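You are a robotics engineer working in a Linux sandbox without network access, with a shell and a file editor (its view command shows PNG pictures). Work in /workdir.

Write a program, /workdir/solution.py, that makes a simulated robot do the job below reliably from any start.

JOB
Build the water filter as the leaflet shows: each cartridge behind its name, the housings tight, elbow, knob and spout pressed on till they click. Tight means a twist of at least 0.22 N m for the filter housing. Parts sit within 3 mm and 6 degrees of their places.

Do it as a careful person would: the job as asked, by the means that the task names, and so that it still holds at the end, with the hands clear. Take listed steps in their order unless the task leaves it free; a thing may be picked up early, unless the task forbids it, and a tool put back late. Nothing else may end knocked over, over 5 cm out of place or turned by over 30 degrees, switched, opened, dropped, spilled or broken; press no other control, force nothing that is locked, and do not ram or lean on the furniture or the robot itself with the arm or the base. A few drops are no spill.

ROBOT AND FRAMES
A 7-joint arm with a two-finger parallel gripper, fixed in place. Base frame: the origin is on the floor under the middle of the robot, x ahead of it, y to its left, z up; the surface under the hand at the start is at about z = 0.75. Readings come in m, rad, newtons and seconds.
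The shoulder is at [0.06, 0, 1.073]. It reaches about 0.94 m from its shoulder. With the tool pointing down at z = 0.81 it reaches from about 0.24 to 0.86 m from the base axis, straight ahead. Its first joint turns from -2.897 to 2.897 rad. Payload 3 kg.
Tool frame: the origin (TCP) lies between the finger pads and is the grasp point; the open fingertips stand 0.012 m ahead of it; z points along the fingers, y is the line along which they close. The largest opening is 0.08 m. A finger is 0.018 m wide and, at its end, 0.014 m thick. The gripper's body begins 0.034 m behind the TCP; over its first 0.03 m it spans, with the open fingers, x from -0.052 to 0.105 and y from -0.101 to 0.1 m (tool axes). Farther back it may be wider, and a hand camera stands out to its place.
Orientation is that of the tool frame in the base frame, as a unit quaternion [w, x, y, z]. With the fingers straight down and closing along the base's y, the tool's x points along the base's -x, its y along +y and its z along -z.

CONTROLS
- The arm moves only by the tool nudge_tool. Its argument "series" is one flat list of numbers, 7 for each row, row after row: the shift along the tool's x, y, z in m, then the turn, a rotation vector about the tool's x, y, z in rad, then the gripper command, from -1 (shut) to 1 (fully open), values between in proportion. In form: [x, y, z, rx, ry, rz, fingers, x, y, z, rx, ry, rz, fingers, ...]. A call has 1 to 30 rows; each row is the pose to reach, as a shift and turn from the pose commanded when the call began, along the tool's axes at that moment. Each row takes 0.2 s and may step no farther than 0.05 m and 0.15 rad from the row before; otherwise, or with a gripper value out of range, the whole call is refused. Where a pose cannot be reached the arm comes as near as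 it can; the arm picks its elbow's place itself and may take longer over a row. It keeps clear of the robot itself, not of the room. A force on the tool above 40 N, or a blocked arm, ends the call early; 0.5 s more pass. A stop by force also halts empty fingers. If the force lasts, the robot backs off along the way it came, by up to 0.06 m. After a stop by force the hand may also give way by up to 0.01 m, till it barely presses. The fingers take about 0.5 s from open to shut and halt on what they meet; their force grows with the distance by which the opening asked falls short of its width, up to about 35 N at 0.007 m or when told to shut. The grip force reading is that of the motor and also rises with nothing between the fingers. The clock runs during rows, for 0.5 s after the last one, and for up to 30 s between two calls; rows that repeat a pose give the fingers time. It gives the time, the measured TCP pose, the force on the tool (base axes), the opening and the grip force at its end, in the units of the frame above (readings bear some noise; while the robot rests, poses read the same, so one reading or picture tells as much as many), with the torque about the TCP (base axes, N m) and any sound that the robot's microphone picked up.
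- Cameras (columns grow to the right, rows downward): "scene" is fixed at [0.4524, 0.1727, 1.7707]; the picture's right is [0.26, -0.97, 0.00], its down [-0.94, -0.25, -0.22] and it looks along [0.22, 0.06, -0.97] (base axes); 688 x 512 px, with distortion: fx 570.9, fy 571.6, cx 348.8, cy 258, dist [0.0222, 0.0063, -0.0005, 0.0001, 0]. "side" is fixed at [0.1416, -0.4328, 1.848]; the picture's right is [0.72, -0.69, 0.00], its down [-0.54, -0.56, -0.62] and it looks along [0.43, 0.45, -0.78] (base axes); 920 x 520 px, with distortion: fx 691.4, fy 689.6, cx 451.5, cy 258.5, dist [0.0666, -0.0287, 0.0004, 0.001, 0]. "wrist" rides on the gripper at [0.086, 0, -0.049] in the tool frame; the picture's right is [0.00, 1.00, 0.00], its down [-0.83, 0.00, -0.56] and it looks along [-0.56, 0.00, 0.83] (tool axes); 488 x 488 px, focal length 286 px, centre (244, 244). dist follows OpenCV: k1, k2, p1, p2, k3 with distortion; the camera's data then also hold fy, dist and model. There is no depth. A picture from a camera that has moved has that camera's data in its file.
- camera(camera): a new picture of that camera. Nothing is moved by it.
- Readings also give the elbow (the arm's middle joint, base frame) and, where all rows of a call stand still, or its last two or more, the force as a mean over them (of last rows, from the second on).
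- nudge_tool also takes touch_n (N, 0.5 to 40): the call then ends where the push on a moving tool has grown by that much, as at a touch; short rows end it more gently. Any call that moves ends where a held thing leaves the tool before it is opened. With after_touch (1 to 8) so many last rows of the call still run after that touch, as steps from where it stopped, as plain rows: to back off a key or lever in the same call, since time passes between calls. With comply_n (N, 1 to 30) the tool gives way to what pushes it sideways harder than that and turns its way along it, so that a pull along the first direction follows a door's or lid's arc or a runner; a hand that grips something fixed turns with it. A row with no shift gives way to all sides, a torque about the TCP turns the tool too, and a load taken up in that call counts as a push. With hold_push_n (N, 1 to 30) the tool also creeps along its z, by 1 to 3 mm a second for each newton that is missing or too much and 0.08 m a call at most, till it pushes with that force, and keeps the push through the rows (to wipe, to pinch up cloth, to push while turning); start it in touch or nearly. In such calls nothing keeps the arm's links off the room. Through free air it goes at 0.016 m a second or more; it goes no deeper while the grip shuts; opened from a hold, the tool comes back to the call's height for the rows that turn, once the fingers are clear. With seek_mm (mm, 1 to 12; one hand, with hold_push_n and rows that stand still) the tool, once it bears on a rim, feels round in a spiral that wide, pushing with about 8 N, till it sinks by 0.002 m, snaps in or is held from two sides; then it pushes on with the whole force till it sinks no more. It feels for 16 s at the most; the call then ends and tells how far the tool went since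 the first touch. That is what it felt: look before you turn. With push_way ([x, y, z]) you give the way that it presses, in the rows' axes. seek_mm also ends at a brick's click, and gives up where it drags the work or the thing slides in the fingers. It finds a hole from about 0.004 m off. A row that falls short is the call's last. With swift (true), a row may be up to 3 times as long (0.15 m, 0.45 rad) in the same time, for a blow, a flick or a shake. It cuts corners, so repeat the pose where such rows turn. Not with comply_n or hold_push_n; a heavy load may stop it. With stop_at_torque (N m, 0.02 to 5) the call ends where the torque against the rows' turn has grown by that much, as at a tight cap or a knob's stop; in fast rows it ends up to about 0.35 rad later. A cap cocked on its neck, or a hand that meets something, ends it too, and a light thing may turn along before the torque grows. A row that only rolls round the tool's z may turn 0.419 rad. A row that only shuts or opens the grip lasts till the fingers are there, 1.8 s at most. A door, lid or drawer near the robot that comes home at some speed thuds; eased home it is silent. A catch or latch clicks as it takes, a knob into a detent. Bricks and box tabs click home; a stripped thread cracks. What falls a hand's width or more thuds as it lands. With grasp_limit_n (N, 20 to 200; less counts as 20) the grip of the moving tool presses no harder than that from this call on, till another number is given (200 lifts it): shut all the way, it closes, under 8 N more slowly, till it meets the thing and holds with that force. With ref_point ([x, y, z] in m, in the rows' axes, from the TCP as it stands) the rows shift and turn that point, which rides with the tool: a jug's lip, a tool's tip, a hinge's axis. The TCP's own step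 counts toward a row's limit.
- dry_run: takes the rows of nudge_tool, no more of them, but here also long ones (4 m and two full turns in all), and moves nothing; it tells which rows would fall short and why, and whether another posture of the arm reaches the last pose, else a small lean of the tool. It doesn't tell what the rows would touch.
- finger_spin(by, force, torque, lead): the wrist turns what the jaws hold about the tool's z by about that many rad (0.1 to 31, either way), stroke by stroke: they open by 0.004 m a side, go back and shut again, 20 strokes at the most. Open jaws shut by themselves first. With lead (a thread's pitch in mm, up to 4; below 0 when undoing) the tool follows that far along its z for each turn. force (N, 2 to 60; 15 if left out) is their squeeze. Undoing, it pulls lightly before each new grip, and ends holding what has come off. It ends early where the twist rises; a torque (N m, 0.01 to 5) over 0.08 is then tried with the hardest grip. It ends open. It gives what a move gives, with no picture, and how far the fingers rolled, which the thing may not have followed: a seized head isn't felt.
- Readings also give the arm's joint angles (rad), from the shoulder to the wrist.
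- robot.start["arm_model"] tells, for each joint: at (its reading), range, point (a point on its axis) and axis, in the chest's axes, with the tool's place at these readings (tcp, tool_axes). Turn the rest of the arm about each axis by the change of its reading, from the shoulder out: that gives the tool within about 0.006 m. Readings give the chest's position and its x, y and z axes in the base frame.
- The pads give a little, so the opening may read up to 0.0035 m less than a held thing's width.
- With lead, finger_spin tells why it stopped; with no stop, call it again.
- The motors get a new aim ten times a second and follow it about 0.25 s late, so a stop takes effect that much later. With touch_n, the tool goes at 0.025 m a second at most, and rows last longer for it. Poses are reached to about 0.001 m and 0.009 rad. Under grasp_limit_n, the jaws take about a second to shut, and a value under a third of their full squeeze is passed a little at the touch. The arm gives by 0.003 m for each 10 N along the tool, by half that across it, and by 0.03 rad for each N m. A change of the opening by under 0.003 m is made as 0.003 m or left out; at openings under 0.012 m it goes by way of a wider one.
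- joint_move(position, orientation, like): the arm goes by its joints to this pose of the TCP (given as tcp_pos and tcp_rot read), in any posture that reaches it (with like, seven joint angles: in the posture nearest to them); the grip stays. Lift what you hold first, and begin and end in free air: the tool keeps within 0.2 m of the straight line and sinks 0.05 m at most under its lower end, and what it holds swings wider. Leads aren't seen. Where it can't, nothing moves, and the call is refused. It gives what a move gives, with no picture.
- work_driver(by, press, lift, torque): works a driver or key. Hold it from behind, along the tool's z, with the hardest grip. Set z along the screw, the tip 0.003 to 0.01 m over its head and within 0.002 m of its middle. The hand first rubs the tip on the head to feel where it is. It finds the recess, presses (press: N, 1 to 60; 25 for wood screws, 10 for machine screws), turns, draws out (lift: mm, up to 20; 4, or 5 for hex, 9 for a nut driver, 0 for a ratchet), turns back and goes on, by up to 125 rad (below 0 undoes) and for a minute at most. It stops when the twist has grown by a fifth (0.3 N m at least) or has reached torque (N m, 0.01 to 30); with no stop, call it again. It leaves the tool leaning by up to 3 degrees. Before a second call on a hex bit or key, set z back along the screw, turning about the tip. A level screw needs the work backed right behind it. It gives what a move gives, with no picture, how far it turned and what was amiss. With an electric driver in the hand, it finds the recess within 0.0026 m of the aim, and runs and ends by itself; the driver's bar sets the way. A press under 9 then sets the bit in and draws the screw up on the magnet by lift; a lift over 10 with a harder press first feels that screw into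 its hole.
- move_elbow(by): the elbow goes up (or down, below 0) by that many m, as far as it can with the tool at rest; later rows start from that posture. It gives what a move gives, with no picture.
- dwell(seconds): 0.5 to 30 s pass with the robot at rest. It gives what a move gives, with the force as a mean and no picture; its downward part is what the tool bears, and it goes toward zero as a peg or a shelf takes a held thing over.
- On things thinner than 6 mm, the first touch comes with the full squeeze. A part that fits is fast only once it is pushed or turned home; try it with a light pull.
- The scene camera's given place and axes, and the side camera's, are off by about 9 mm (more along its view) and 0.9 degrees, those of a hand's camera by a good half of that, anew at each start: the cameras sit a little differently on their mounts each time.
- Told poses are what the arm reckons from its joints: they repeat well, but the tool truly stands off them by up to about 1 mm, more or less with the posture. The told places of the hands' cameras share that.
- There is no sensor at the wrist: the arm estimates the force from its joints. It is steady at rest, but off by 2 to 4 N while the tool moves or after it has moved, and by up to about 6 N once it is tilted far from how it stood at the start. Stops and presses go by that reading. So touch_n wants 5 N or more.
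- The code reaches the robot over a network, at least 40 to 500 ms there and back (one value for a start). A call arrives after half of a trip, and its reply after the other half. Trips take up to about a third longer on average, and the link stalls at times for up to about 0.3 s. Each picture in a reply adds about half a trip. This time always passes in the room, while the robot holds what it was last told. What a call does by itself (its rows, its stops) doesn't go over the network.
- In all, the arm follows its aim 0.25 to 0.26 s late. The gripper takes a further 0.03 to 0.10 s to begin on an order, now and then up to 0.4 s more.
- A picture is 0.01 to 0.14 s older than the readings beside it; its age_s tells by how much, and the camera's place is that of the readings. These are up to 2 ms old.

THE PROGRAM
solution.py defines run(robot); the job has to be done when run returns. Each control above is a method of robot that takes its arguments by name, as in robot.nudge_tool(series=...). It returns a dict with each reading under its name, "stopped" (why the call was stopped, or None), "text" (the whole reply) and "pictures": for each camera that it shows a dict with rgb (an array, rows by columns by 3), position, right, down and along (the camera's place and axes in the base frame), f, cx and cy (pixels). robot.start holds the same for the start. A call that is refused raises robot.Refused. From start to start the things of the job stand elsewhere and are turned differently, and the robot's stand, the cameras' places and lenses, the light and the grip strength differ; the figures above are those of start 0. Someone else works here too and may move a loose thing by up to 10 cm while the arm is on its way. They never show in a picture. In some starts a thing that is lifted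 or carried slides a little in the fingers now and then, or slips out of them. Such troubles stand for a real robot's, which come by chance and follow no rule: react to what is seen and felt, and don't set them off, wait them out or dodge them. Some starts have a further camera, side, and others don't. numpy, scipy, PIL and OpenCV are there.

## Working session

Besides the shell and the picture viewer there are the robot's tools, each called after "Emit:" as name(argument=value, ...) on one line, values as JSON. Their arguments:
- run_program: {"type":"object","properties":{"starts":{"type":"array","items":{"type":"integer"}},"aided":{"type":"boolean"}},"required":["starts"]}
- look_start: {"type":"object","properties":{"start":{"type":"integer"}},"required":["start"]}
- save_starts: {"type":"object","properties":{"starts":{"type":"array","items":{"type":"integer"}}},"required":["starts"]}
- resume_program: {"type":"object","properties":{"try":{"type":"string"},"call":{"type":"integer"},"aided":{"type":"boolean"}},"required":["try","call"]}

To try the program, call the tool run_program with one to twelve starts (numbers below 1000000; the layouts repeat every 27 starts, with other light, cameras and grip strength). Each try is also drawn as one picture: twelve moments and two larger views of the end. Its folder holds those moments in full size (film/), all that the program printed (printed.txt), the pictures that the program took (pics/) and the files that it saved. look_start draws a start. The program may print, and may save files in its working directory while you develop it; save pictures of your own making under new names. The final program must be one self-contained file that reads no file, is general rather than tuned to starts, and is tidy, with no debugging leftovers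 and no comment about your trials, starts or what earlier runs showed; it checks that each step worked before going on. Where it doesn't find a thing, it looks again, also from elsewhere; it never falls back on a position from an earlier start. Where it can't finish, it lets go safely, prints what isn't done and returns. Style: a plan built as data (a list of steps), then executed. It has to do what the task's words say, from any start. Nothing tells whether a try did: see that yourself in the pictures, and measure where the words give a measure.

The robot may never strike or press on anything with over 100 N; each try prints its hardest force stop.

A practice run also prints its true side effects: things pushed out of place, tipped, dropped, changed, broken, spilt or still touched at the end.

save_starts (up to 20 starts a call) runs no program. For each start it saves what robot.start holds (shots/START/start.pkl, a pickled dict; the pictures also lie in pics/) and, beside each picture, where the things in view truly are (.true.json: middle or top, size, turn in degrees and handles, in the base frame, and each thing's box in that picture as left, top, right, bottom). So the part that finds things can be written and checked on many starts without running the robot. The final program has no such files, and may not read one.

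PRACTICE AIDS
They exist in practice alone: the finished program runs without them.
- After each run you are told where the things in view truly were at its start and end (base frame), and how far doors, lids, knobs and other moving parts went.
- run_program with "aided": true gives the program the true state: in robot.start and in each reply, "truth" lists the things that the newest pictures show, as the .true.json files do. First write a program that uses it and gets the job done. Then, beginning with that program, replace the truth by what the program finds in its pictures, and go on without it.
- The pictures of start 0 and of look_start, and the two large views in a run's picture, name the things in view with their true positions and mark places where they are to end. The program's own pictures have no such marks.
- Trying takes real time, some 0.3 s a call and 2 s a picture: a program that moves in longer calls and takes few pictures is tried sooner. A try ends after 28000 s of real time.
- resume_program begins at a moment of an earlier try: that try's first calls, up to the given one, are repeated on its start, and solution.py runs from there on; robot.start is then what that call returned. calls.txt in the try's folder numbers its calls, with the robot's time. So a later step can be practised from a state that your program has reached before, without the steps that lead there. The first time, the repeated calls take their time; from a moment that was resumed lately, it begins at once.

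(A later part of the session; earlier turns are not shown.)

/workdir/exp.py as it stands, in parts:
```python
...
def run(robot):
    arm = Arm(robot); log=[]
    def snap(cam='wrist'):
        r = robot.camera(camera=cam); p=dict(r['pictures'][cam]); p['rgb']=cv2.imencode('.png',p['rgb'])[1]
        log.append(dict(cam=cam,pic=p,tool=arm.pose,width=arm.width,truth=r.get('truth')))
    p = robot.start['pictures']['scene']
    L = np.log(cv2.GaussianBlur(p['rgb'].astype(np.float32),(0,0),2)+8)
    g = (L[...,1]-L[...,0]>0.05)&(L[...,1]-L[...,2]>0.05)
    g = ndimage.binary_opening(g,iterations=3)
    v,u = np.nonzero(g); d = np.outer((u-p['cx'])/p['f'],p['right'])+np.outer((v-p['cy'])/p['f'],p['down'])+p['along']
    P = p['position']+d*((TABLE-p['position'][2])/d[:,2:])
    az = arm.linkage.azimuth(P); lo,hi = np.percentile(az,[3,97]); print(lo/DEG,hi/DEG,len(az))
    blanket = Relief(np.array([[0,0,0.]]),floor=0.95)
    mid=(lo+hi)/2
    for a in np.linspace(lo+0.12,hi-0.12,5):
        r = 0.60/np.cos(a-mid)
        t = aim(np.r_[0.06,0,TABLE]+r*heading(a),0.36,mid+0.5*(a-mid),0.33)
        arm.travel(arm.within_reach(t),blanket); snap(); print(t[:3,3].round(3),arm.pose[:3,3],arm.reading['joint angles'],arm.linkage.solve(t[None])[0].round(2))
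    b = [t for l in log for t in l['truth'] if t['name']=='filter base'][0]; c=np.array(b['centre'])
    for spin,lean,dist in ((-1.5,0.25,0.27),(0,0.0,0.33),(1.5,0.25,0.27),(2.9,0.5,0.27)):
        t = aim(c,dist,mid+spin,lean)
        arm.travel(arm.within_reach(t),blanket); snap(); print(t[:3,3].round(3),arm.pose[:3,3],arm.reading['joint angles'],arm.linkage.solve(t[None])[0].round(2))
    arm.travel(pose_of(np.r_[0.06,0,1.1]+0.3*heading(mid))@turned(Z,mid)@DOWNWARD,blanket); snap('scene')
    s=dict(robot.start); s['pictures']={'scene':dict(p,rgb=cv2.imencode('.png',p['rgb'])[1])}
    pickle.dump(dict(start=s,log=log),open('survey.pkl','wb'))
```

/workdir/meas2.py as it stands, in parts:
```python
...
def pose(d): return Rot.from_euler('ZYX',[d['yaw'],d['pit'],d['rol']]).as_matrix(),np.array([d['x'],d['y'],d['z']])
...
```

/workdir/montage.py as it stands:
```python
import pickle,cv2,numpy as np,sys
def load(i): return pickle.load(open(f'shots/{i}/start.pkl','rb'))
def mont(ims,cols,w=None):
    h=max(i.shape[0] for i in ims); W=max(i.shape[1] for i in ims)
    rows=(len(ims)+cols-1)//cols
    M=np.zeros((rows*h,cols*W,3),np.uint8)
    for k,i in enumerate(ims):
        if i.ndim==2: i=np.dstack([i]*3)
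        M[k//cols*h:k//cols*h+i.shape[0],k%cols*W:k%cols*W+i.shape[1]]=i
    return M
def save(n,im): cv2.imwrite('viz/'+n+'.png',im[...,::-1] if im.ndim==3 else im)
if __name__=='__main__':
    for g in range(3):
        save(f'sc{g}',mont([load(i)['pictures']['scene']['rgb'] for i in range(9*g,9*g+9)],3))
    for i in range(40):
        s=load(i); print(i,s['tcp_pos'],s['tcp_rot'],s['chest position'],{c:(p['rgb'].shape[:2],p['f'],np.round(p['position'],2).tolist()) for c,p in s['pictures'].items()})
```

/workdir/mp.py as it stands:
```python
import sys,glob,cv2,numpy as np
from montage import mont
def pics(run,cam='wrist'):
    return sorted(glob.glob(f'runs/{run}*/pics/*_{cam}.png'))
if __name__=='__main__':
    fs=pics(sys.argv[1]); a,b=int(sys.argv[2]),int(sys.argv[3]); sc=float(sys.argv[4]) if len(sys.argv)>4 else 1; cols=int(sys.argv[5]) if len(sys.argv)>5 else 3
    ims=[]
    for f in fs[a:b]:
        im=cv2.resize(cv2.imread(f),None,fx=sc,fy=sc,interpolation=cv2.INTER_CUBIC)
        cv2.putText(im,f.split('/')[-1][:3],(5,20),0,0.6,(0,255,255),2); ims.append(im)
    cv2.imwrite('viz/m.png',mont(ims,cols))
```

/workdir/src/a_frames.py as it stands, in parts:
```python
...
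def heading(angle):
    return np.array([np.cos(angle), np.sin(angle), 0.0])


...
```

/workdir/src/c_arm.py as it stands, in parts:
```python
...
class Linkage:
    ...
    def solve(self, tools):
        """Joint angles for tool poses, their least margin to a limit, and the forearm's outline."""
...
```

Emit:
run_program(starts=[0,5], aided=true)

```text
start 0: the program ran to its end; ended at 62 s after 28 calls; force stops 0; side effects: none; picture: runs/010_start0/film.png
truly, at the start (base frame, m): filter base middle [0.643, 0.201, 0.779], turned -17.0 degrees; seal ring middle [0.577, 0.424, 0.768], turned 90.0 degrees; sediment cartridge middle [0.773, 0.524, 0.803], turned 90.0 degrees; seal ring middle [0.675, 0.424, 0.768], turned 90.0 degrees; carbon cartridge middle [0.577, 0.524, 0.803], turned 90.0 degrees; seal ring middle [0.773, 0.424, 0.768], turned 90.0 degrees; mineral cartridge middle [0.675, 0.524, 0.803], turned 90.0 degrees; filter housing middle [0.562, -0.042, 0.822], turned 89.0 degrees; filter housing middle [0.643, -0.042, 0.822], turned 8.0 degrees; filter housing middle [0.771, -0.047, 0.822], turned 53.0 degrees; inlet elbow middle [0.53, -0.154, 0.767], turned -119.0 degrees; valve knob middle [0.628, -0.137, 0.768], turned -79.0 degrees; filter spout middle [0.742, -0.153, 0.844], turned -92.0 degrees
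truly, at the end (base frame, m): filter base middle [0.643, 0.201, 0.779], turned -17.0 degrees; seal ring middle [0.577, 0.424, 0.768], turned 90.0 degrees; sediment cartridge middle [0.773, 0.524, 0.803], turned 90.0 degrees; seal ring middle [0.675, 0.424, 0.768], turned 90.0 degrees; carbon cartridge middle [0.577, 0.524, 0.803], turned 90.0 degrees; seal ring middle [0.773, 0.424, 0.768], turned 90.0 degrees; mineral cartridge middle [0.675, 0.524, 0.803], turned 90.0 degrees; filter housing middle [0.562, -0.042, 0.822], turned 89.0 degrees; filter housing middle [0.643, -0.042, 0.822], turned 8.0 degrees; filter housing middle [0.771, -0.047, 0.822], turned 53.0 degrees; inlet elbow middle [0.53, -0.154, 0.767], turned -119.0 degrees; valve knob middle [0.628, -0.137, 0.768], turned -79.0 degrees; filter spout middle [0.742, -0.153, 0.844], turned -92.0 degrees
-19.886203533184936 45.25687391326405 23136
[ 0.679 -0.15   1.023] [ 0.6789 -0.1503  1.0227] [0.086, 0.557, -0.4, 1.407, 0.112, 1.532, -0.314] [[-0.22  0.53  0.    1.4  -0.07  1.53 -0.2 ]]
[ 0.646 -0.005  1.023] [ 0.6457 -0.0047  1.0227] [0.272, 0.375, -0.312, 1.66, 0.065, 1.456, -0.168] [[ 0.    0.36  0.    1.67 -0.03  1.45 -0.1 ]]
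[0.616 0.125 1.023] [0.6163 0.1257 1.0233] [0.407, 0.318, -0.209, 1.73, 0.056, 1.435, -0.038] [[ 0.22  0.31  0.    1.74 -0.    1.43 -0.  ]]
[0.587 0.255 1.023] [0.587  0.2551 1.0231] [0.525, 0.354, -0.099, 1.67, 0.065, 1.443, 0.066] [[0.44 0.36 0.   1.67 0.03 1.45 0.1 ]]
[0.555 0.401 1.023] [0.5554 0.4008 1.0221] [0.688, 0.534, -0.04, 1.393, 0.087, 1.545, 0.187] [[0.66 0.53 0.   1.4  0.07 1.53 0.2 ]]
[0.637 0.221 0.964] [0.6371 0.2209 0.9635] [0.567, 0.342, -0.279, 1.915, 0.426, 0.942, 1.321] [[0.31 0.33 0.   1.93 0.32 0.91 1.39]]
[0.546 0.179 1.003] [0.5453 0.1795 1.0027] [0.553, -0.007, -0.201, 2.265, 0.003, 0.881, 0.134] [[ 0.35 -0.01  0.    2.26  0.    0.88  0.13]]
[0.646 0.18  0.964] [0.6461 0.1803 0.964 ] [0.532, 0.344, -0.188, 1.895, -0.223, 0.972, -1.236] [[ 0.36  0.34  0.    1.89 -0.3   0.98 -1.19]]
[0.618 0.202 0.963] [0.6172 0.2011 0.9629] [0.424, 0.159, -0.113, 2.321, -0.641, 0.239, -2.21] [[ 0.31  0.16  0.    2.32 -0.69  0.24 -2.17]]

start 5: the program ran to its end; ended at 61 s after 29 calls; force stops 0; side effects: none; picture: runs/010_start5/film.png
truly, at the start (base frame, m): filter base middle [0.47, 0.528, 0.779], turned 3.0 degrees; seal ring middle [0.25, 0.637, 0.768], turned 135.0 degrees; sediment cartridge middle [0.317, 0.846, 0.803], turned 135.0 degrees; seal ring middle [0.319, 0.706, 0.768], turned 135.0 degrees; carbon cartridge middle [0.194, 0.718, 0.803], turned 29.0 degrees; seal ring middle [0.388, 0.776, 0.768], turned 135.0 degrees; mineral cartridge middle [0.264, 0.769, 0.803], turned -81.0 degrees; filter housing middle [0.572, 0.277, 0.822], turned 140.0 degrees; filter housing middle [0.634, 0.353, 0.822], turned 140.0 degrees; filter housing middle [0.697, 0.428, 0.822], turned 140.0 degrees; inlet elbow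 middle [0.645, 0.2, 0.78], turned -40.0 degrees; valve knob middle [0.708, 0.276, 0.768], turned 140.0 degrees; filter spout middle [0.765, 0.377, 0.767], turned -130.0 degrees; housing board middle [0.671, 0.322, 0.762], turned -40.0 degrees
truly, at the end (base frame, m): filter base middle [0.47, 0.528, 0.779], turned 3.0 degrees; seal ring middle [0.25, 0.637, 0.768], turned 135.0 degrees; sediment cartridge middle [0.317, 0.846, 0.803], turned 135.0 degrees; seal ring middle [0.319, 0.706, 0.768], turned 135.0 degrees; carbon cartridge middle [0.194, 0.718, 0.803], turned 29.0 degrees; seal ring middle [0.388, 0.776, 0.768], turned 135.0 degrees; mineral cartridge middle [0.264, 0.769, 0.803], turned -81.0 degrees; filter housing middle [0.572, 0.277, 0.822], turned 140.0 degrees; filter housing middle [0.634, 0.353, 0.822], turned 140.0 degrees; filter housing middle [0.697, 0.428, 0.822], turned 140.0 degrees; inlet elbow middle [0.645, 0.2, 0.78], turned -40.0 degrees; valve knob middle [0.708, 0.276, 0.768], turned 140.0 degrees; filter spout middle [0.765, 0.377, 0.767], turned -130.0 degrees
15.740201310802053 82.85403354429495 32834
[0.656 0.241 1.023] [0.656  0.2412 1.0233] [0.506, 0.555, -0.134, 1.363, -0.009, 1.55, -0.243] [[ 0.41  0.55  0.    1.37 -0.07  1.55 -0.21]]
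[0.537 0.342 1.023] [0.5372 0.3418 1.0223] [0.665, 0.363, -0.033, 1.658, -0.03, 1.452, -0.112] [[ 0.63  0.36  0.    1.66 -0.04  1.45 -0.1 ]]
[0.432 0.432 1.023] [0.4323 0.4324 1.0226] [0.841, 0.311, 0.023, 1.733, -0.005, 1.428, 0.002] [[ 0.86  0.31  0.    1.74 -0.    1.43 -0.  ]]
[0.327 0.523 1.023] [0.3273 0.5226 1.0228] [0.972, 0.365, 0.133, 1.658, -0.007, 1.45, 0.131] [[1.09 0.36 0.   1.66 0.04 1.45 0.1 ]]
[0.209 0.625 1.023] [0.2084 0.6246 1.0229] [1.141, 0.562, 0.232, 1.367, -0.033, 1.55, 0.269] [[1.31 0.55 0.   1.37 0.07 1.55 0.21]]
[0.453 0.54  0.964] [0.4531 0.541  0.964 ] [0.956, 0.48, -0.08, 1.684, 0.337, 1.018, 1.34] [[0.89 0.48 0.   1.69 0.3  1.01 1.36]]
[0.405 0.452 1.003] [0.4051 0.4519 1.0029] [0.874, 0.136, 0.045, 2.08, -0.01, 0.929, 0.065] [[ 0.92  0.14  0.    2.08 -0.    0.92  0.06]]
[0.485 0.513 0.964] [0.4849 0.5131 0.9643] [0.843, 0.487, 0.11, 1.667, -0.346, 1.056, -1.237] [[ 0.94  0.48  0.    1.67 -0.29  1.04 -1.27]]
[0.449 0.513 0.963] [0.4489 0.5133 0.9637] [0.698, 0.288, 0.199, 2.143, -0.651, 0.288, -2.293] [[ 0.9   0.28  0.    2.16 -0.54  0.26 -2.37]]
```

```bash
cd /workdir; ls runs/010_start0; python3 mp.py 010_start0 1 10 0.8 5
```

```text
calls.txt
film
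film.png
pics
printed.txt
solution.py
survey.pkl
```

View /workdir/viz/m.png

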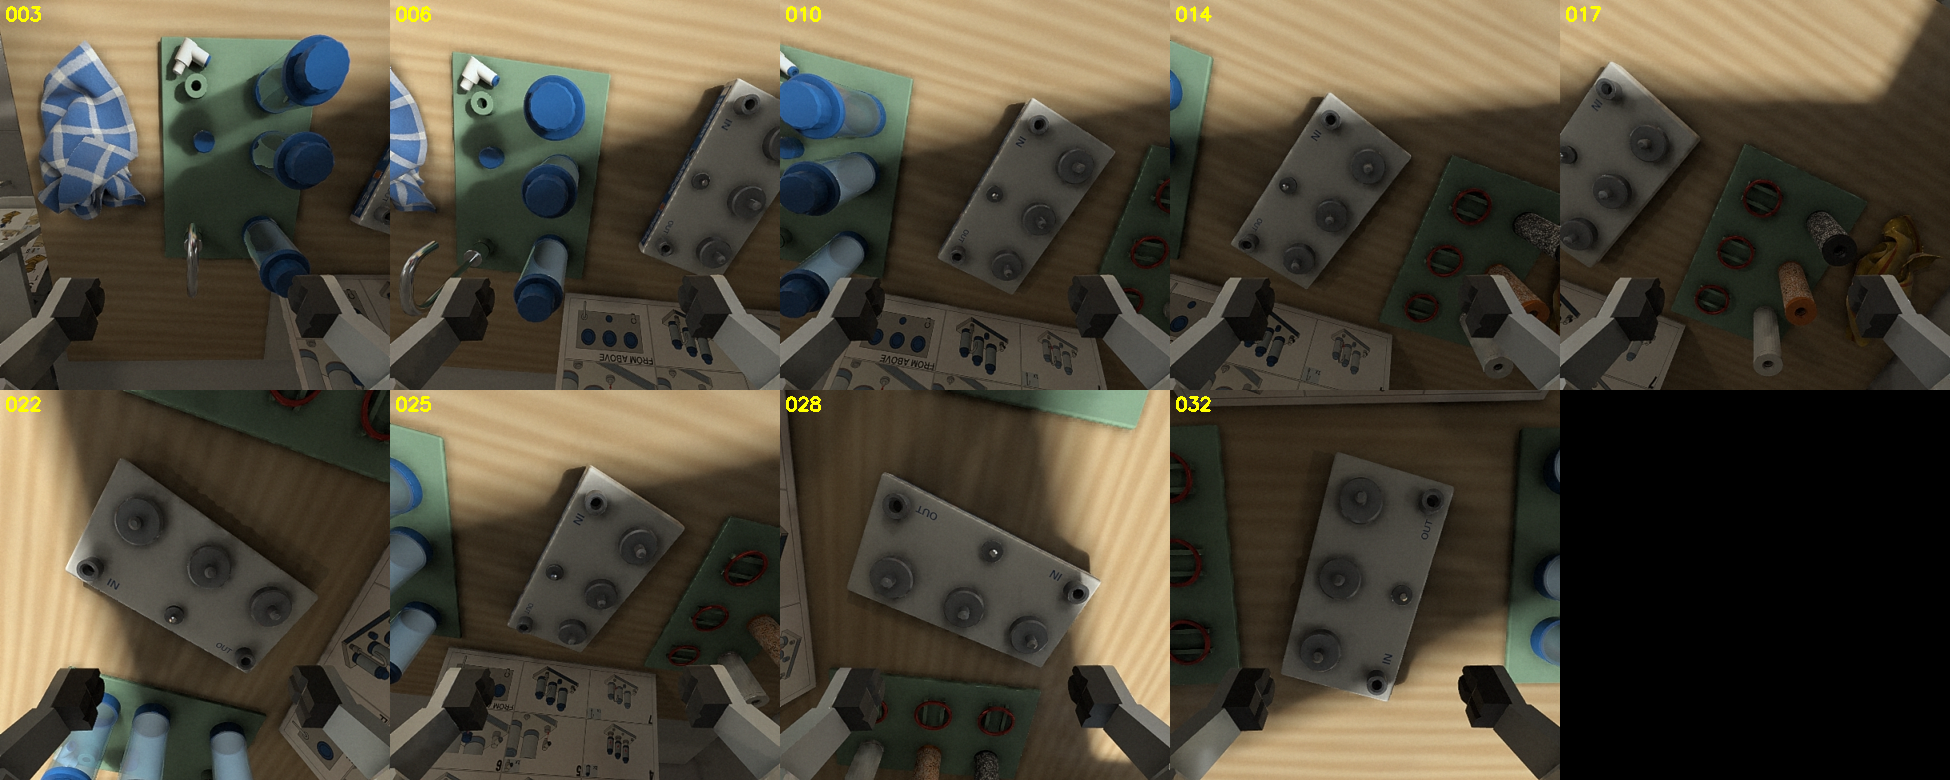

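```bash
cd /workdir; python3 - <<'EOF'
s=open('exp.py').read()
s=s.replace("r = 0.60/np.cos(a-mid)","r = (np.percentile((P-[0.06,0,0])@heading(mid),[3,97]).mean()+0.04)/np.cos(a-mid)").replace("0.36,mid+0.5*(a-mid),0.33","0.39,mid+0.5*(a-mid),0.25")
s=s.replace("print(t[:3,3].round(3),arm.pose[:3,3],arm.reading['joint angles'],arm.linkage.solve(t[None])[0].round(2))","pass")
open('exp.py','w').write(s)
EOF
cat src/a_frames.py src/c_arm.py exp.py > solution.py
```

```text
(no output)
```

Emit:
run_program(starts=[2,3,4,7,10,12,13,14,16,20,22,25], aided=true)

```text
start 2: the program ran to its end; ended at 62 s after 28 calls; force stops 0; side effects: none; picture: runs/011_start2/film.png
truly, at the start (base frame, m): filter base middle [0.66, 0.139, 0.779], turned 15.0 degrees; seal ring middle [0.617, 0.354, 0.768], turned 96.0 degrees; sediment cartridge middle [0.791, 0.461, 0.803], turned -125.0 degrees; seal ring middle [0.714, 0.364, 0.768], turned 96.0 degrees; carbon cartridge middle [0.607, 0.453, 0.803], turned 96.0 degrees; seal ring middle [0.812, 0.374, 0.768], turned 96.0 degrees; mineral cartridge middle [0.704, 0.463, 0.803], turned 96.0 degrees; filter housing middle [0.624, -0.09, 0.822], turned 87.0 degrees; filter housing middle [0.722, -0.095, 0.822], turned 87.0 degrees; filter housing middle [0.826, -0.093, 0.822], turned 137.0 degrees; inlet elbow middle [0.594, -0.185, 0.767], turned -140.0 degrees; valve knob middle [0.705, -0.2, 0.768], turned 87.0 degrees; filter spout middle [0.801, -0.205, 0.844], turned -93.0 degrees; housing board middle [0.719, -0.143, 0.762], turned -93.0 degrees; checked towel middle [0.704, -0.35, 0.773], its own corners [[0.709, -0.344, 0.751], [0.775, -0.278, 0.756], [0.67, -0.344, 0.78], [0.573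, -0.328, 0.751]], 20% lying open
truly, at the end (base frame, m): filter base middle [0.66, 0.139, 0.779], turned 15.0 degrees; seal ring middle [0.617, 0.354, 0.768], turned 96.0 degrees; sediment cartridge middle [0.791, 0.461, 0.803], turned -125.0 degrees; seal ring middle [0.714, 0.364, 0.768], turned 96.0 degrees; carbon cartridge middle [0.607, 0.453, 0.803], turned 96.0 degrees; seal ring middle [0.812, 0.374, 0.768], turned 96.0 degrees; mineral cartridge middle [0.704, 0.463, 0.803], turned 96.0 degrees; filter housing middle [0.624, -0.09, 0.822], turned 87.0 degrees; filter housing middle [0.722, -0.095, 0.822], turned 87.0 degrees; filter housing middle [0.826, -0.093, 0.822], turned 137.0 degrees; inlet elbow middle [0.594, -0.185, 0.767], turned -140.0 degrees; valve knob middle [0.705, -0.2, 0.768], turned 87.0 degrees; filter spout middle [0.801, -0.205, 0.844], turned -93.0 degrees
-17.553631854972615 44.88688894844785 23199

start 3: the program ran to its end; ended at 61 s after 28 calls; force stops 0; side effects: none; picture: runs/011_start3/film.png
truly, at the start (base frame, m): filter base middle [0.66, 0.09, 0.779], turned 157.0 degrees; seal ring middle [0.577, 0.324, 0.768], turned 90.0 degrees; sediment cartridge middle [0.773, 0.424, 0.803], turned 90.0 degrees; seal ring middle [0.675, 0.324, 0.768], turned 90.0 degrees; carbon cartridge middle [0.595, 0.438, 0.803], turned -32.0 degrees; seal ring middle [0.773, 0.324, 0.768], turned 90.0 degrees; mineral cartridge middle [0.675, 0.424, 0.803], turned 90.0 degrees; filter housing middle [0.555, -0.129, 0.822], turned 92.0 degrees; filter housing middle [0.653, -0.125, 0.822], turned 92.0 degrees; filter housing middle [0.758, -0.109, 0.822], turned -78.0 degrees; inlet elbow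 middle [0.532, -0.221, 0.767], turned -163.0 degrees; valve knob middle [0.634, -0.217, 0.768], turned -127.0 degrees; filter spout middle [0.741, -0.229, 0.844], turned -88.0 degrees; cartridge board middle [0.675, 0.372, 0.758], turned -90.0 degrees; napkin middle [0.616, 0.564, 0.77], its own corners [[0.641, 0.544, 0.751], [0.505, 0.536, 0.77], [0.535, 0.582, 0.814], [0.758, 0.584, 0.756]], 21% lying open
truly, at the end (base frame, m): filter base middle [0.66, 0.09, 0.779], turned 157.0 degrees; seal ring middle [0.577, 0.324, 0.768], turned 90.0 degrees; sediment cartridge middle [0.773, 0.424, 0.803], turned 90.0 degrees; seal ring middle [0.675, 0.324, 0.768], turned 90.0 degrees; carbon cartridge middle [0.595, 0.438, 0.803], turned -32.0 degrees; seal ring middle [0.773, 0.324, 0.768], turned 90.0 degrees; mineral cartridge middle [0.675, 0.424, 0.803], turned 90.0 degrees; filter housing middle [0.555, -0.129, 0.822], turned 92.0 degrees; filter housing middle [0.653, -0.125, 0.822], turned 92.0 degrees; filter housing middle [0.758, -0.109, 0.822], turned -78.0 degrees; inlet elbow middle [0.532, -0.221, 0.767], turned -163.0 degrees; valve knob middle [0.634, -0.217, 0.768], turned -127.0 degrees; filter spout middle [0.741, -0.229, 0.844], turned -88.0 degrees
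-27.36291136159863 38.8913131334088 32361

start 4: the program ran to its end; ended at 62 s after 30 calls; force stops 0; side effects: none; picture: runs/011_start4/film.png
truly, at the start (base frame, m): filter base middle [0.616, 0.14, 0.779], turned -44.0 degrees; seal ring middle [0.568, 0.373, 0.768], turned 91.0 degrees; sediment cartridge middle [0.763, 0.476, 0.803], turned 91.0 degrees; seal ring middle [0.666, 0.375, 0.768], turned 91.0 degrees; carbon cartridge middle [0.567, 0.473, 0.803], turned 91.0 degrees; seal ring middle [0.764, 0.376, 0.768], turned 91.0 degrees; mineral cartridge middle [0.649, 0.462, 0.803], turned -61.0 degrees; filter housing middle [0.566, -0.116, 0.822], turned 20.0 degrees; filter housing middle [0.648, -0.099, 0.822], turned 94.0 degrees; filter housing middle [0.746, -0.093, 0.822], turned 94.0 degrees; inlet elbow middle [0.559, -0.232, 0.767], turned -43.0 degrees; valve knob middle [0.656, -0.203, 0.768], turned -149.0 degrees; filter spout middle [0.739, -0.2, 0.844], turned -87.0 degrees; housing board middle [0.651, -0.147, 0.762], turned -86.0 degrees
truly, at the end (base frame, m): filter base middle [0.616, 0.14, 0.779], turned -44.0 degrees; seal ring middle [0.568, 0.373, 0.768], turned 91.0 degrees; sediment cartridge middle [0.763, 0.476, 0.803], turned 91.0 degrees; seal ring middle [0.666, 0.375, 0.768], turned 91.0 degrees; carbon cartridge middle [0.567, 0.473, 0.803], turned 91.0 degrees; seal ring middle [0.764, 0.376, 0.768], turned 91.0 degrees; mineral cartridge middle [0.649, 0.462, 0.803], turned -61.0 degrees; filter housing middle [0.566, -0.116, 0.822], turned 20.0 degrees; filter housing middle [0.648, -0.099, 0.822], turned 94.0 degrees; filter housing middle [0.746, -0.093, 0.822], turned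 94.0 degrees; inlet elbow middle [0.559, -0.232, 0.767], turned -43.0 degrees; valve knob middle [0.656, -0.203, 0.768], turned -149.0 degrees; filter spout middle [0.739, -0.2, 0.844], turned -87.0 degrees
-28.1338684523783 42.75134949822803 20238

start 7: the program ran to its end; ended at 60 s after 30 calls; force stops 0; side effects: none; picture: runs/011_start7/film.png
truly, at the start (base frame, m): filter base middle [0.778, 0.045, 0.779], turned 79.0 degrees; seal ring middle [0.609, 0.273, 0.768], turned 90.0 degrees; sediment cartridge middle [0.805, 0.373, 0.803], turned 90.0 degrees; seal ring middle [0.707, 0.273, 0.768], turned 90.0 degrees; carbon cartridge middle [0.609, 0.373, 0.803], turned 90.0 degrees; seal ring middle [0.805, 0.273, 0.768], turned 90.0 degrees; mineral cartridge middle [0.707, 0.373, 0.803], turned 90.0 degrees; filter housing middle [0.62, -0.175, 0.822], turned 9.0 degrees; filter housing middle [0.709, -0.189, 0.822], turned 91.0 degrees; filter housing middle [0.807, -0.186, 0.822], turned 91.0 degrees; inlet elbow middle [0.601, -0.297, 0.78], turned -89.0 degrees; valve knob middle [0.7, -0.295, 0.768], turned 91.0 degrees; filter spout middle [0.801, -0.301, 0.768], turned -10.0 degrees; housing board middle [0.71, -0.237, 0.762], turned -89.0 degrees
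truly, at the end (base frame, m): filter base middle [0.778, 0.045, 0.779], turned 79.0 degrees; seal ring middle [0.609, 0.273, 0.768], turned 90.0 degrees; sediment cartridge middle [0.805, 0.373, 0.803], turned 90.0 degrees; seal ring middle [0.707, 0.273, 0.768], turned 90.0 degrees; carbon cartridge middle [0.609, 0.373, 0.803], turned 90.0 degrees; seal ring middle [0.805, 0.273, 0.768], turned 90.0 degrees; mineral cartridge middle [0.707, 0.373, 0.803], turned 90.0 degrees; filter housing middle [0.62, -0.175, 0.822], turned 9.0 degrees; filter housing middle [0.709, -0.189, 0.822], turned 91.0 degrees; filter housing middle [0.807, -0.186, 0.822], turned 91.0 degrees; inlet elbow middle [0.601, -0.297, 0.78], turned -89.0 degrees; valve knob middle [0.7, -0.295, 0.768], turned 91.0 degrees; filter spout middle [0.801, -0.301, 0.768], turned -10.0 degrees
-26.211475468623217 36.976464881077966 32714

start 10: the program ran to its end; ended at 60 s after 30 calls; force stops 0; side effects: none; picture: runs/011_start10/film.png
truly, at the start (base frame, m): filter base middle [0.613, -0.014, 0.779], turned 176.0 degrees; seal ring middle [0.577, 0.274, 0.768], turned 90.0 degrees; sediment cartridge middle [0.773, 0.374, 0.803], turned 90.0 degrees; seal ring middle [0.675, 0.274, 0.768], turned 90.0 degrees; carbon cartridge middle [0.577, 0.374, 0.803], turned 90.0 degrees; seal ring middle [0.773, 0.274, 0.768], turned 90.0 degrees; mineral cartridge middle [0.675, 0.374, 0.803], turned 90.0 degrees; filter housing middle [0.571, -0.175, 0.822], turned 89.0 degrees; filter housing middle [0.669, -0.176, 0.822], turned 89.0 degrees; filter housing middle [0.767, -0.178, 0.822], turned 89.0 degrees; inlet elbow middle [0.524, -0.286, 0.767], turned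 -68.0 degrees; valve knob middle [0.655, -0.282, 0.768], turned 89.0 degrees; filter spout middle [0.751, -0.284, 0.844], turned -91.0 degrees; housing board middle [0.668, -0.224, 0.762], turned -91.0 degrees
truly, at the end (base frame, m): filter base middle [0.613, -0.014, 0.779], turned 176.0 degrees; seal ring middle [0.577, 0.274, 0.768], turned 90.0 degrees; sediment cartridge middle [0.773, 0.374, 0.803], turned 90.0 degrees; seal ring middle [0.675, 0.274, 0.768], turned 90.0 degrees; carbon cartridge middle [0.577, 0.374, 0.803], turned 90.0 degrees; seal ring middle [0.773, 0.274, 0.768], turned 90.0 degrees; mineral cartridge middle [0.675, 0.374, 0.803], turned 90.0 degrees; filter housing middle [0.571, -0.175, 0.822], turned 89.0 degrees; filter housing middle [0.669, -0.176, 0.822], turned 89.0 degrees; filter housing middle [0.767, -0.178, 0.822], turned 89.0 degrees; inlet elbow middle [0.524, -0.286, 0.767], turned -68.0 degrees; valve knob middle [0.655, -0.282, 0.768], turned 89.0 degrees; filter spout middle [0.751, -0.284, 0.844], turned -91.0 degrees
-31.071204638342927 34.639890706211936 14646

start 12: the program ran to its end; ended at 58 s after 26 calls; force stops 0; side effects: none; picture: runs/011_start12/film.png
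truly, at the start (base frame, m): filter base middle [0.61, 0.037, 0.779], turned 93.0 degrees; seal ring middle [0.558, 0.275, 0.768], turned 93.0 degrees; sediment cartridge middle [0.749, 0.384, 0.803], turned 93.0 degrees; seal ring middle [0.656, 0.279, 0.768], turned 93.0 degrees; carbon cartridge middle [0.553, 0.375, 0.803], turned 93.0 degrees; seal ring middle [0.754, 0.284, 0.768], turned 93.0 degrees; mineral cartridge middle [0.637, 0.37, 0.803], turned -26.0 degrees; filter housing middle [0.595, -0.155, 0.822], turned 11.0 degrees; filter housing middle [0.675, -0.18, 0.822], turned 90.0 degrees; filter housing middle [0.767, -0.165, 0.822], turned -30.0 degrees; inlet elbow middle [0.565, -0.286, 0.78], turned -90.0 degrees; valve knob middle [0.663, -0.286, 0.768], turned 90.0 degrees; filter spout middle [0.803, -0.31, 0.763], turned -50.0 degrees; housing board middle [0.675, -0.228, 0.762], turned -90.0 degrees; cartridge board middle [0.654, 0.327, 0.758], turned -87.0 degrees
truly, at the end (base frame, m): filter base middle [0.61, 0.037, 0.779], turned 93.0 degrees; seal ring middle [0.558, 0.275, 0.768], turned 93.0 degrees; sediment cartridge middle [0.749, 0.384, 0.803], turned 93.0 degrees; seal ring middle [0.656, 0.279, 0.768], turned 93.0 degrees; carbon cartridge middle [0.553, 0.375, 0.803], turned 93.0 degrees; seal ring middle [0.754, 0.284, 0.768], turned 93.0 degrees; mineral cartridge middle [0.637, 0.37, 0.803], turned -26.0 degrees; filter housing middle [0.595, -0.155, 0.822], turned 11.0 degrees; filter housing middle [0.675, -0.18, 0.822], turned 90.0 degrees; filter housing middle [0.767, -0.165, 0.822], turned -30.0 degrees; inlet elbow middle [0.565, -0.286, 0.78], turned -90.0 degrees; valve knob middle [0.663, -0.286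, 0.768], turned 90.0 degrees; filter spout middle [0.803, -0.31, 0.763], turned -50.0 degrees
-30.440877797265376 39.70297214173495 17301

start 13: the program ran to its end; ended at 58 s after 28 calls; force stops 0; side effects: none; picture: runs/011_start13/film.png
truly, at the start (base frame, m): filter base middle [0.726, 0.099, 0.779], turned -177.0 degrees; seal ring middle [0.627, 0.324, 0.768], turned 90.0 degrees; sediment cartridge middle [0.84, 0.422, 0.803], turned -40.0 degrees; seal ring middle [0.725, 0.324, 0.768], turned 90.0 degrees; carbon cartridge middle [0.623, 0.439, 0.803], turned 50.0 degrees; seal ring middle [0.823, 0.324, 0.768], turned 90.0 degrees; mineral cartridge middle [0.74, 0.436, 0.803], turned -170.0 degrees; filter housing middle [0.61, -0.127, 0.822], turned 86.0 degrees; filter housing middle [0.708, -0.135, 0.822], turned 86.0 degrees; filter housing middle [0.806, -0.143, 0.822], turned 86.0 degrees; inlet elbow middle [0.59, -0.232, 0.78], turned -94.0 degrees; valve knob middle [0.688, -0.24, 0.768], turned 86.0 degrees; filter spout middle [0.8, -0.228, 0.768], turned 176.0 degrees
truly, at the end (base frame, m): filter base middle [0.726, 0.099, 0.779], turned -177.0 degrees; seal ring middle [0.627, 0.324, 0.768], turned 90.0 degrees; sediment cartridge middle [0.84, 0.422, 0.803], turned -40.0 degrees; seal ring middle [0.725, 0.324, 0.768], turned 90.0 degrees; carbon cartridge middle [0.623, 0.439, 0.803], turned 50.0 degrees; seal ring middle [0.823, 0.324, 0.768], turned 90.0 degrees; mineral cartridge middle [0.74, 0.436, 0.803], turned -170.0 degrees; filter housing middle [0.61, -0.127, 0.822], turned 86.0 degrees; filter housing middle [0.708, -0.135, 0.822], turned 86.0 degrees; filter housing middle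 [0.806, -0.143, 0.822], turned 86.0 degrees; inlet elbow middle [0.59, -0.232, 0.78], turned -94.0 degrees; valve knob middle [0.688, -0.24, 0.768], turned 86.0 degrees; filter spout middle [0.8, -0.228, 0.768], turned 176.0 degrees
-24.573412694309244 38.10923639530561 17836

start 14: the program ran to its end; ended at 72 s after 28 calls; force stops 0; side effects: none; picture: runs/011_start14/film.png
truly, at the start (base frame, m): filter base middle [0.609, -0.297, 0.779], turned 141.0 degrees; seal ring middle [0.678, -0.099, 0.768], turned 50.0 degrees; sediment cartridge middle [0.888, -0.127, 0.803], turned 0.0 degrees; seal ring middle [0.754, -0.162, 0.768], turned 50.0 degrees; carbon cartridge middle [0.742, -0.022, 0.803], turned 50.0 degrees; seal ring middle [0.829, -0.225, 0.768], turned 50.0 degrees; mineral cartridge middle [0.818, -0.085, 0.803], turned 50.0 degrees; filter housing middle [0.354, -0.408, 0.822], turned 52.0 degrees; filter housing middle [0.431, -0.469, 0.822], turned 52.0 degrees; filter housing middle [0.524, -0.523, 0.822], turned -165.0 degrees; inlet elbow middle [0.28, -0.471, 0.767], turned 174.0 degrees; valve knob middle [0.357, -0.545, 0.768], turned 52.0 degrees; filter spout middle [0.446, -0.628, 0.763], turned -87.0 degrees
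truly, at the end (base frame, m): filter base middle [0.609, -0.297, 0.779], turned 141.0 degrees; seal ring middle [0.678, -0.099, 0.768], turned 50.0 degrees; sediment cartridge middle [0.888, -0.127, 0.803], turned 0.0 degrees; seal ring middle [0.754, -0.162, 0.768], turned 50.0 degrees; carbon cartridge middle [0.742, -0.022, 0.803], turned 50.0 degrees; seal ring middle [0.829, -0.225, 0.768], turned 50.0 degrees; mineral cartridge middle [0.818, -0.085, 0.803], turned 50.0 degrees; filter housing middle [0.354, -0.408, 0.822], turned 52.0 degrees; filter housing middle [0.431, -0.469, 0.822], turned 52.0 degrees; filter housing middle [0.524, -0.523, 0.822], turned -165.0 degrees; inlet elbow middle [0.28, -0.471, 0.767], turned 174.0 degrees; valve knob middle [0.357, -0.545, 0.768], turned 52.0 degrees; filter spout middle [0.446, -0.628, 0.763], turned -87.0 degrees
-67.66820883292576 -0.6680034385224854 28314

start 16: the program ran to its end; ended at 66 s after 31 calls; force stops 0; side effects: none; picture: runs/011_start16/film.png
truly, at the start (base frame, m): filter base middle [0.674, 0.143, 0.779], turned 1.0 degrees; seal ring middle [0.567, 0.315, 0.768], turned 93.0 degrees; sediment cartridge middle [0.758, 0.423, 0.803], turned 93.0 degrees; seal ring middle [0.664, 0.319, 0.768], turned 93.0 degrees; carbon cartridge middle [0.562, 0.415, 0.803], turned 93.0 degrees; seal ring middle [0.762, 0.323, 0.768], turned 93.0 degrees; mineral cartridge middle [0.66, 0.419, 0.803], turned 93.0 degrees; filter housing middle [0.563, -0.15, 0.822], turned 20.0 degrees; filter housing middle [0.645, -0.14, 0.822], turned 91.0 degrees; filter housing middle [0.763, -0.14, 0.822], turned -103.0 degrees; inlet elbow middle [0.537, -0.248, 0.78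], turned -89.0 degrees; valve knob middle [0.635, -0.246, 0.768], turned 91.0 degrees; filter spout middle [0.791, -0.259, 0.763], turned -23.0 degrees
truly, at the end (base frame, m): filter base middle [0.674, 0.143, 0.779], turned 1.0 degrees; seal ring middle [0.567, 0.315, 0.768], turned 93.0 degrees; sediment cartridge middle [0.758, 0.423, 0.803], turned 93.0 degrees; seal ring middle [0.664, 0.319, 0.768], turned 93.0 degrees; carbon cartridge middle [0.562, 0.415, 0.803], turned 93.0 degrees; seal ring middle [0.762, 0.323, 0.768], turned 93.0 degrees; mineral cartridge middle [0.66, 0.419, 0.803], turned 93.0 degrees; filter housing middle [0.563, -0.15, 0.822], turned 20.0 degrees; filter housing middle [0.645, -0.14, 0.822], turned 91.0 degrees; filter housing middle [0.763, -0.14, 0.822], turned -103.0 degrees; inlet elbow middle [0.537, -0.248, 0.78], turned -89.0 degrees; valve knob middle [0.635, -0.246, 0.768], turned 91.0 degrees; filter spout middle [0.791, -0.259, 0.763], turned -23.0 degrees
-31.86574152338173 40.84759037547292 23970

start 20: the program ran to its end; ended at 58 s after 28 calls; force stops 0; side effects: none; picture: runs/011_start20/film.png
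truly, at the start (base frame, m): filter base middle [0.688, 0.096, 0.779], turned -171.0 degrees; seal ring middle [0.566, 0.358, 0.768], turned 96.0 degrees; sediment cartridge middle [0.75, 0.478, 0.803], turned 96.0 degrees; seal ring middle [0.664, 0.368, 0.768], turned 96.0 degrees; carbon cartridge middle [0.576, 0.448, 0.803], turned 128.0 degrees; seal ring middle [0.761, 0.379, 0.768], turned 96.0 degrees; mineral cartridge middle [0.653, 0.468, 0.803], turned 96.0 degrees; filter housing middle [0.57, -0.075, 0.822], turned 89.0 degrees; filter housing middle [0.668, -0.076, 0.822], turned 89.0 degrees; filter housing middle [0.754, -0.074, 0.822], turned 156.0 degrees; inlet elbow middle [0.549, -0.259, 0.77], turned -92.0 degrees; valve knob middle [0.655, -0.182, 0.768], turned 89.0 degrees; filter spout middle [0.751, -0.184, 0.844], turned -91.0 degrees; checked towel middle [0.654, -0.35, 0.773], its own corners [[0.659, -0.344, 0.751], [0.725, -0.278, 0.756], [0.62, -0.344, 0.78], [0.523, -0.328, 0.751]], 20% lying open; housing board middle [0.667, -0.124, 0.762], turned -91.0 degrees
truly, at the end (base frame, m): filter base middle [0.688, 0.096, 0.779], turned -171.0 degrees; seal ring middle [0.566, 0.358, 0.768], turned 96.0 degrees; sediment cartridge middle [0.75, 0.478, 0.803], turned 96.0 degrees; seal ring middle [0.664, 0.368, 0.768], turned 96.0 degrees; carbon cartridge middle [0.576, 0.448, 0.803], turned 128.0 degrees; seal ring middle [0.761, 0.379, 0.768], turned 96.0 degrees; mineral cartridge middle [0.653, 0.468, 0.803], turned 96.0 degrees; filter housing middle [0.57, -0.075, 0.822], turned 89.0 degrees; filter housing middle [0.668, -0.076, 0.822], turned 89.0 degrees; filter housing middle [0.754, -0.074, 0.822], turned 156.0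 degrees; inlet elbow middle [0.549, -0.259, 0.77], turned -92.0 degrees; valve knob middle [0.655, -0.182, 0.768], turned 89.0 degrees; filter spout middle [0.751, -0.184, 0.844], turned -91.0 degrees
-20.925094482244376 43.865049990495464 30266

start 22: the program ran to its end; ended at 62 s after 31 calls; force stops 0; side effects: none; picture: runs/011_start22/film.png
truly, at the start (base frame, m): filter base middle [0.628, 0.048, 0.779], turned 11.0 degrees; seal ring middle [0.577, 0.274, 0.768], turned 90.0 degrees; sediment cartridge middle [0.773, 0.374, 0.803], turned 90.0 degrees; seal ring middle [0.675, 0.274, 0.768], turned 90.0 degrees; carbon cartridge middle [0.577, 0.374, 0.803], turned 90.0 degrees; seal ring middle [0.773, 0.274, 0.768], turned 90.0 degrees; mineral cartridge middle [0.675, 0.374, 0.803], turned 90.0 degrees; filter housing middle [0.588, -0.196, 0.822], turned -136.0 degrees; filter housing middle [0.694, -0.191, 0.822], turned -110.0 degrees; filter housing middle [0.773, -0.179, 0.822], turned 90.0 degrees; inlet elbow middle [0.565, -0.286, 0.78], turned -90.0 degrees; valve knob middle [0.663, -0.286, 0.768], turned 90.0 degrees; filter spout middle [0.757, -0.287, 0.768], turned -117.0 degrees; cartridge board middle [0.675, 0.322, 0.758], turned -90.0 degrees
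truly, at the end (base frame, m): filter base middle [0.628, 0.048, 0.779], turned 11.0 degrees; seal ring middle [0.577, 0.274, 0.768], turned 90.0 degrees; sediment cartridge middle [0.773, 0.374, 0.803], turned 90.0 degrees; seal ring middle [0.675, 0.274, 0.768], turned 90.0 degrees; carbon cartridge middle [0.577, 0.374, 0.803], turned 90.0 degrees; seal ring middle [0.773, 0.274, 0.768], turned 90.0 degrees; mineral cartridge middle [0.675, 0.374, 0.803], turned 90.0 degrees; filter housing middle [0.588, -0.196, 0.822], turned -136.0 degrees; filter housing middle [0.694, -0.191, 0.822], turned -110.0 degrees; filter housing middle [0.773, -0.179, 0.822], turned 90.0 degrees; inlet elbow middle [0.565, -0.286, 0.78], turned -90.0 degrees; valve knob middle [0.663, -0.286, 0.768], turned 90.0 degrees; filter spout middle [0.757, -0.287, 0.768], turned -117.0 degrees
-30.147955643094836 37.53889036795966 13806

start 25: the program ran to its end; ended at 68 s after 31 calls; force stops 0; side effects: none; picture: runs/011_start25/film.png
truly, at the start (base frame, m): filter base middle [0.691, 0.003, 0.779], turned 179.0 degrees; seal ring middle [0.598, 0.255, 0.768], turned 96.0 degrees; sediment cartridge middle [0.782, 0.375, 0.803], turned 96.0 degrees; seal ring middle [0.695, 0.266, 0.768], turned 96.0 degrees; carbon cartridge middle [0.606, 0.346, 0.803], turned 101.0 degrees; seal ring middle [0.793, 0.276, 0.768], turned 96.0 degrees; mineral cartridge middle [0.685, 0.365, 0.803], turned 96.0 degrees; filter housing middle [0.603, -0.209, 0.822], turned 98.0 degrees; filter housing middle [0.714, -0.19, 0.822], turned -175.0 degrees; filter housing middle [0.797, -0.181, 0.822], turned 98.0 degrees; inlet elbow middle [0.606, -0.315, 0.78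], turned -82.0 degrees; valve knob middle [0.703, -0.302, 0.768], turned 98.0 degrees; filter spout middle [0.804, -0.292, 0.768], turned -99.0 degrees
truly, at the end (base frame, m): filter base middle [0.691, 0.003, 0.779], turned 179.0 degrees; seal ring middle [0.598, 0.255, 0.768], turned 96.0 degrees; sediment cartridge middle [0.782, 0.375, 0.803], turned 96.0 degrees; seal ring middle [0.695, 0.266, 0.768], turned 96.0 degrees; carbon cartridge middle [0.606, 0.346, 0.803], turned 101.0 degrees; seal ring middle [0.793, 0.276, 0.768], turned 96.0 degrees; mineral cartridge middle [0.685, 0.365, 0.803], turned 96.0 degrees; filter housing middle [0.603, -0.209, 0.822], turned 98.0 degrees; filter housing middle [0.714, -0.19, 0.822], turned -175.0 degrees; filter housing middle [0.797, -0.181, 0.822], turned 98.0 degrees; inlet elbow middle [0.606, -0.315, 0.78], turned -82.0 degrees; valve knob middle [0.703, -0.302, 0.768], turned 98.0 degrees; filter spout middle [0.804, -0.292, 0.768], turned -99.0 degrees
-31.228532795818566 36.71057832609835 31844
```

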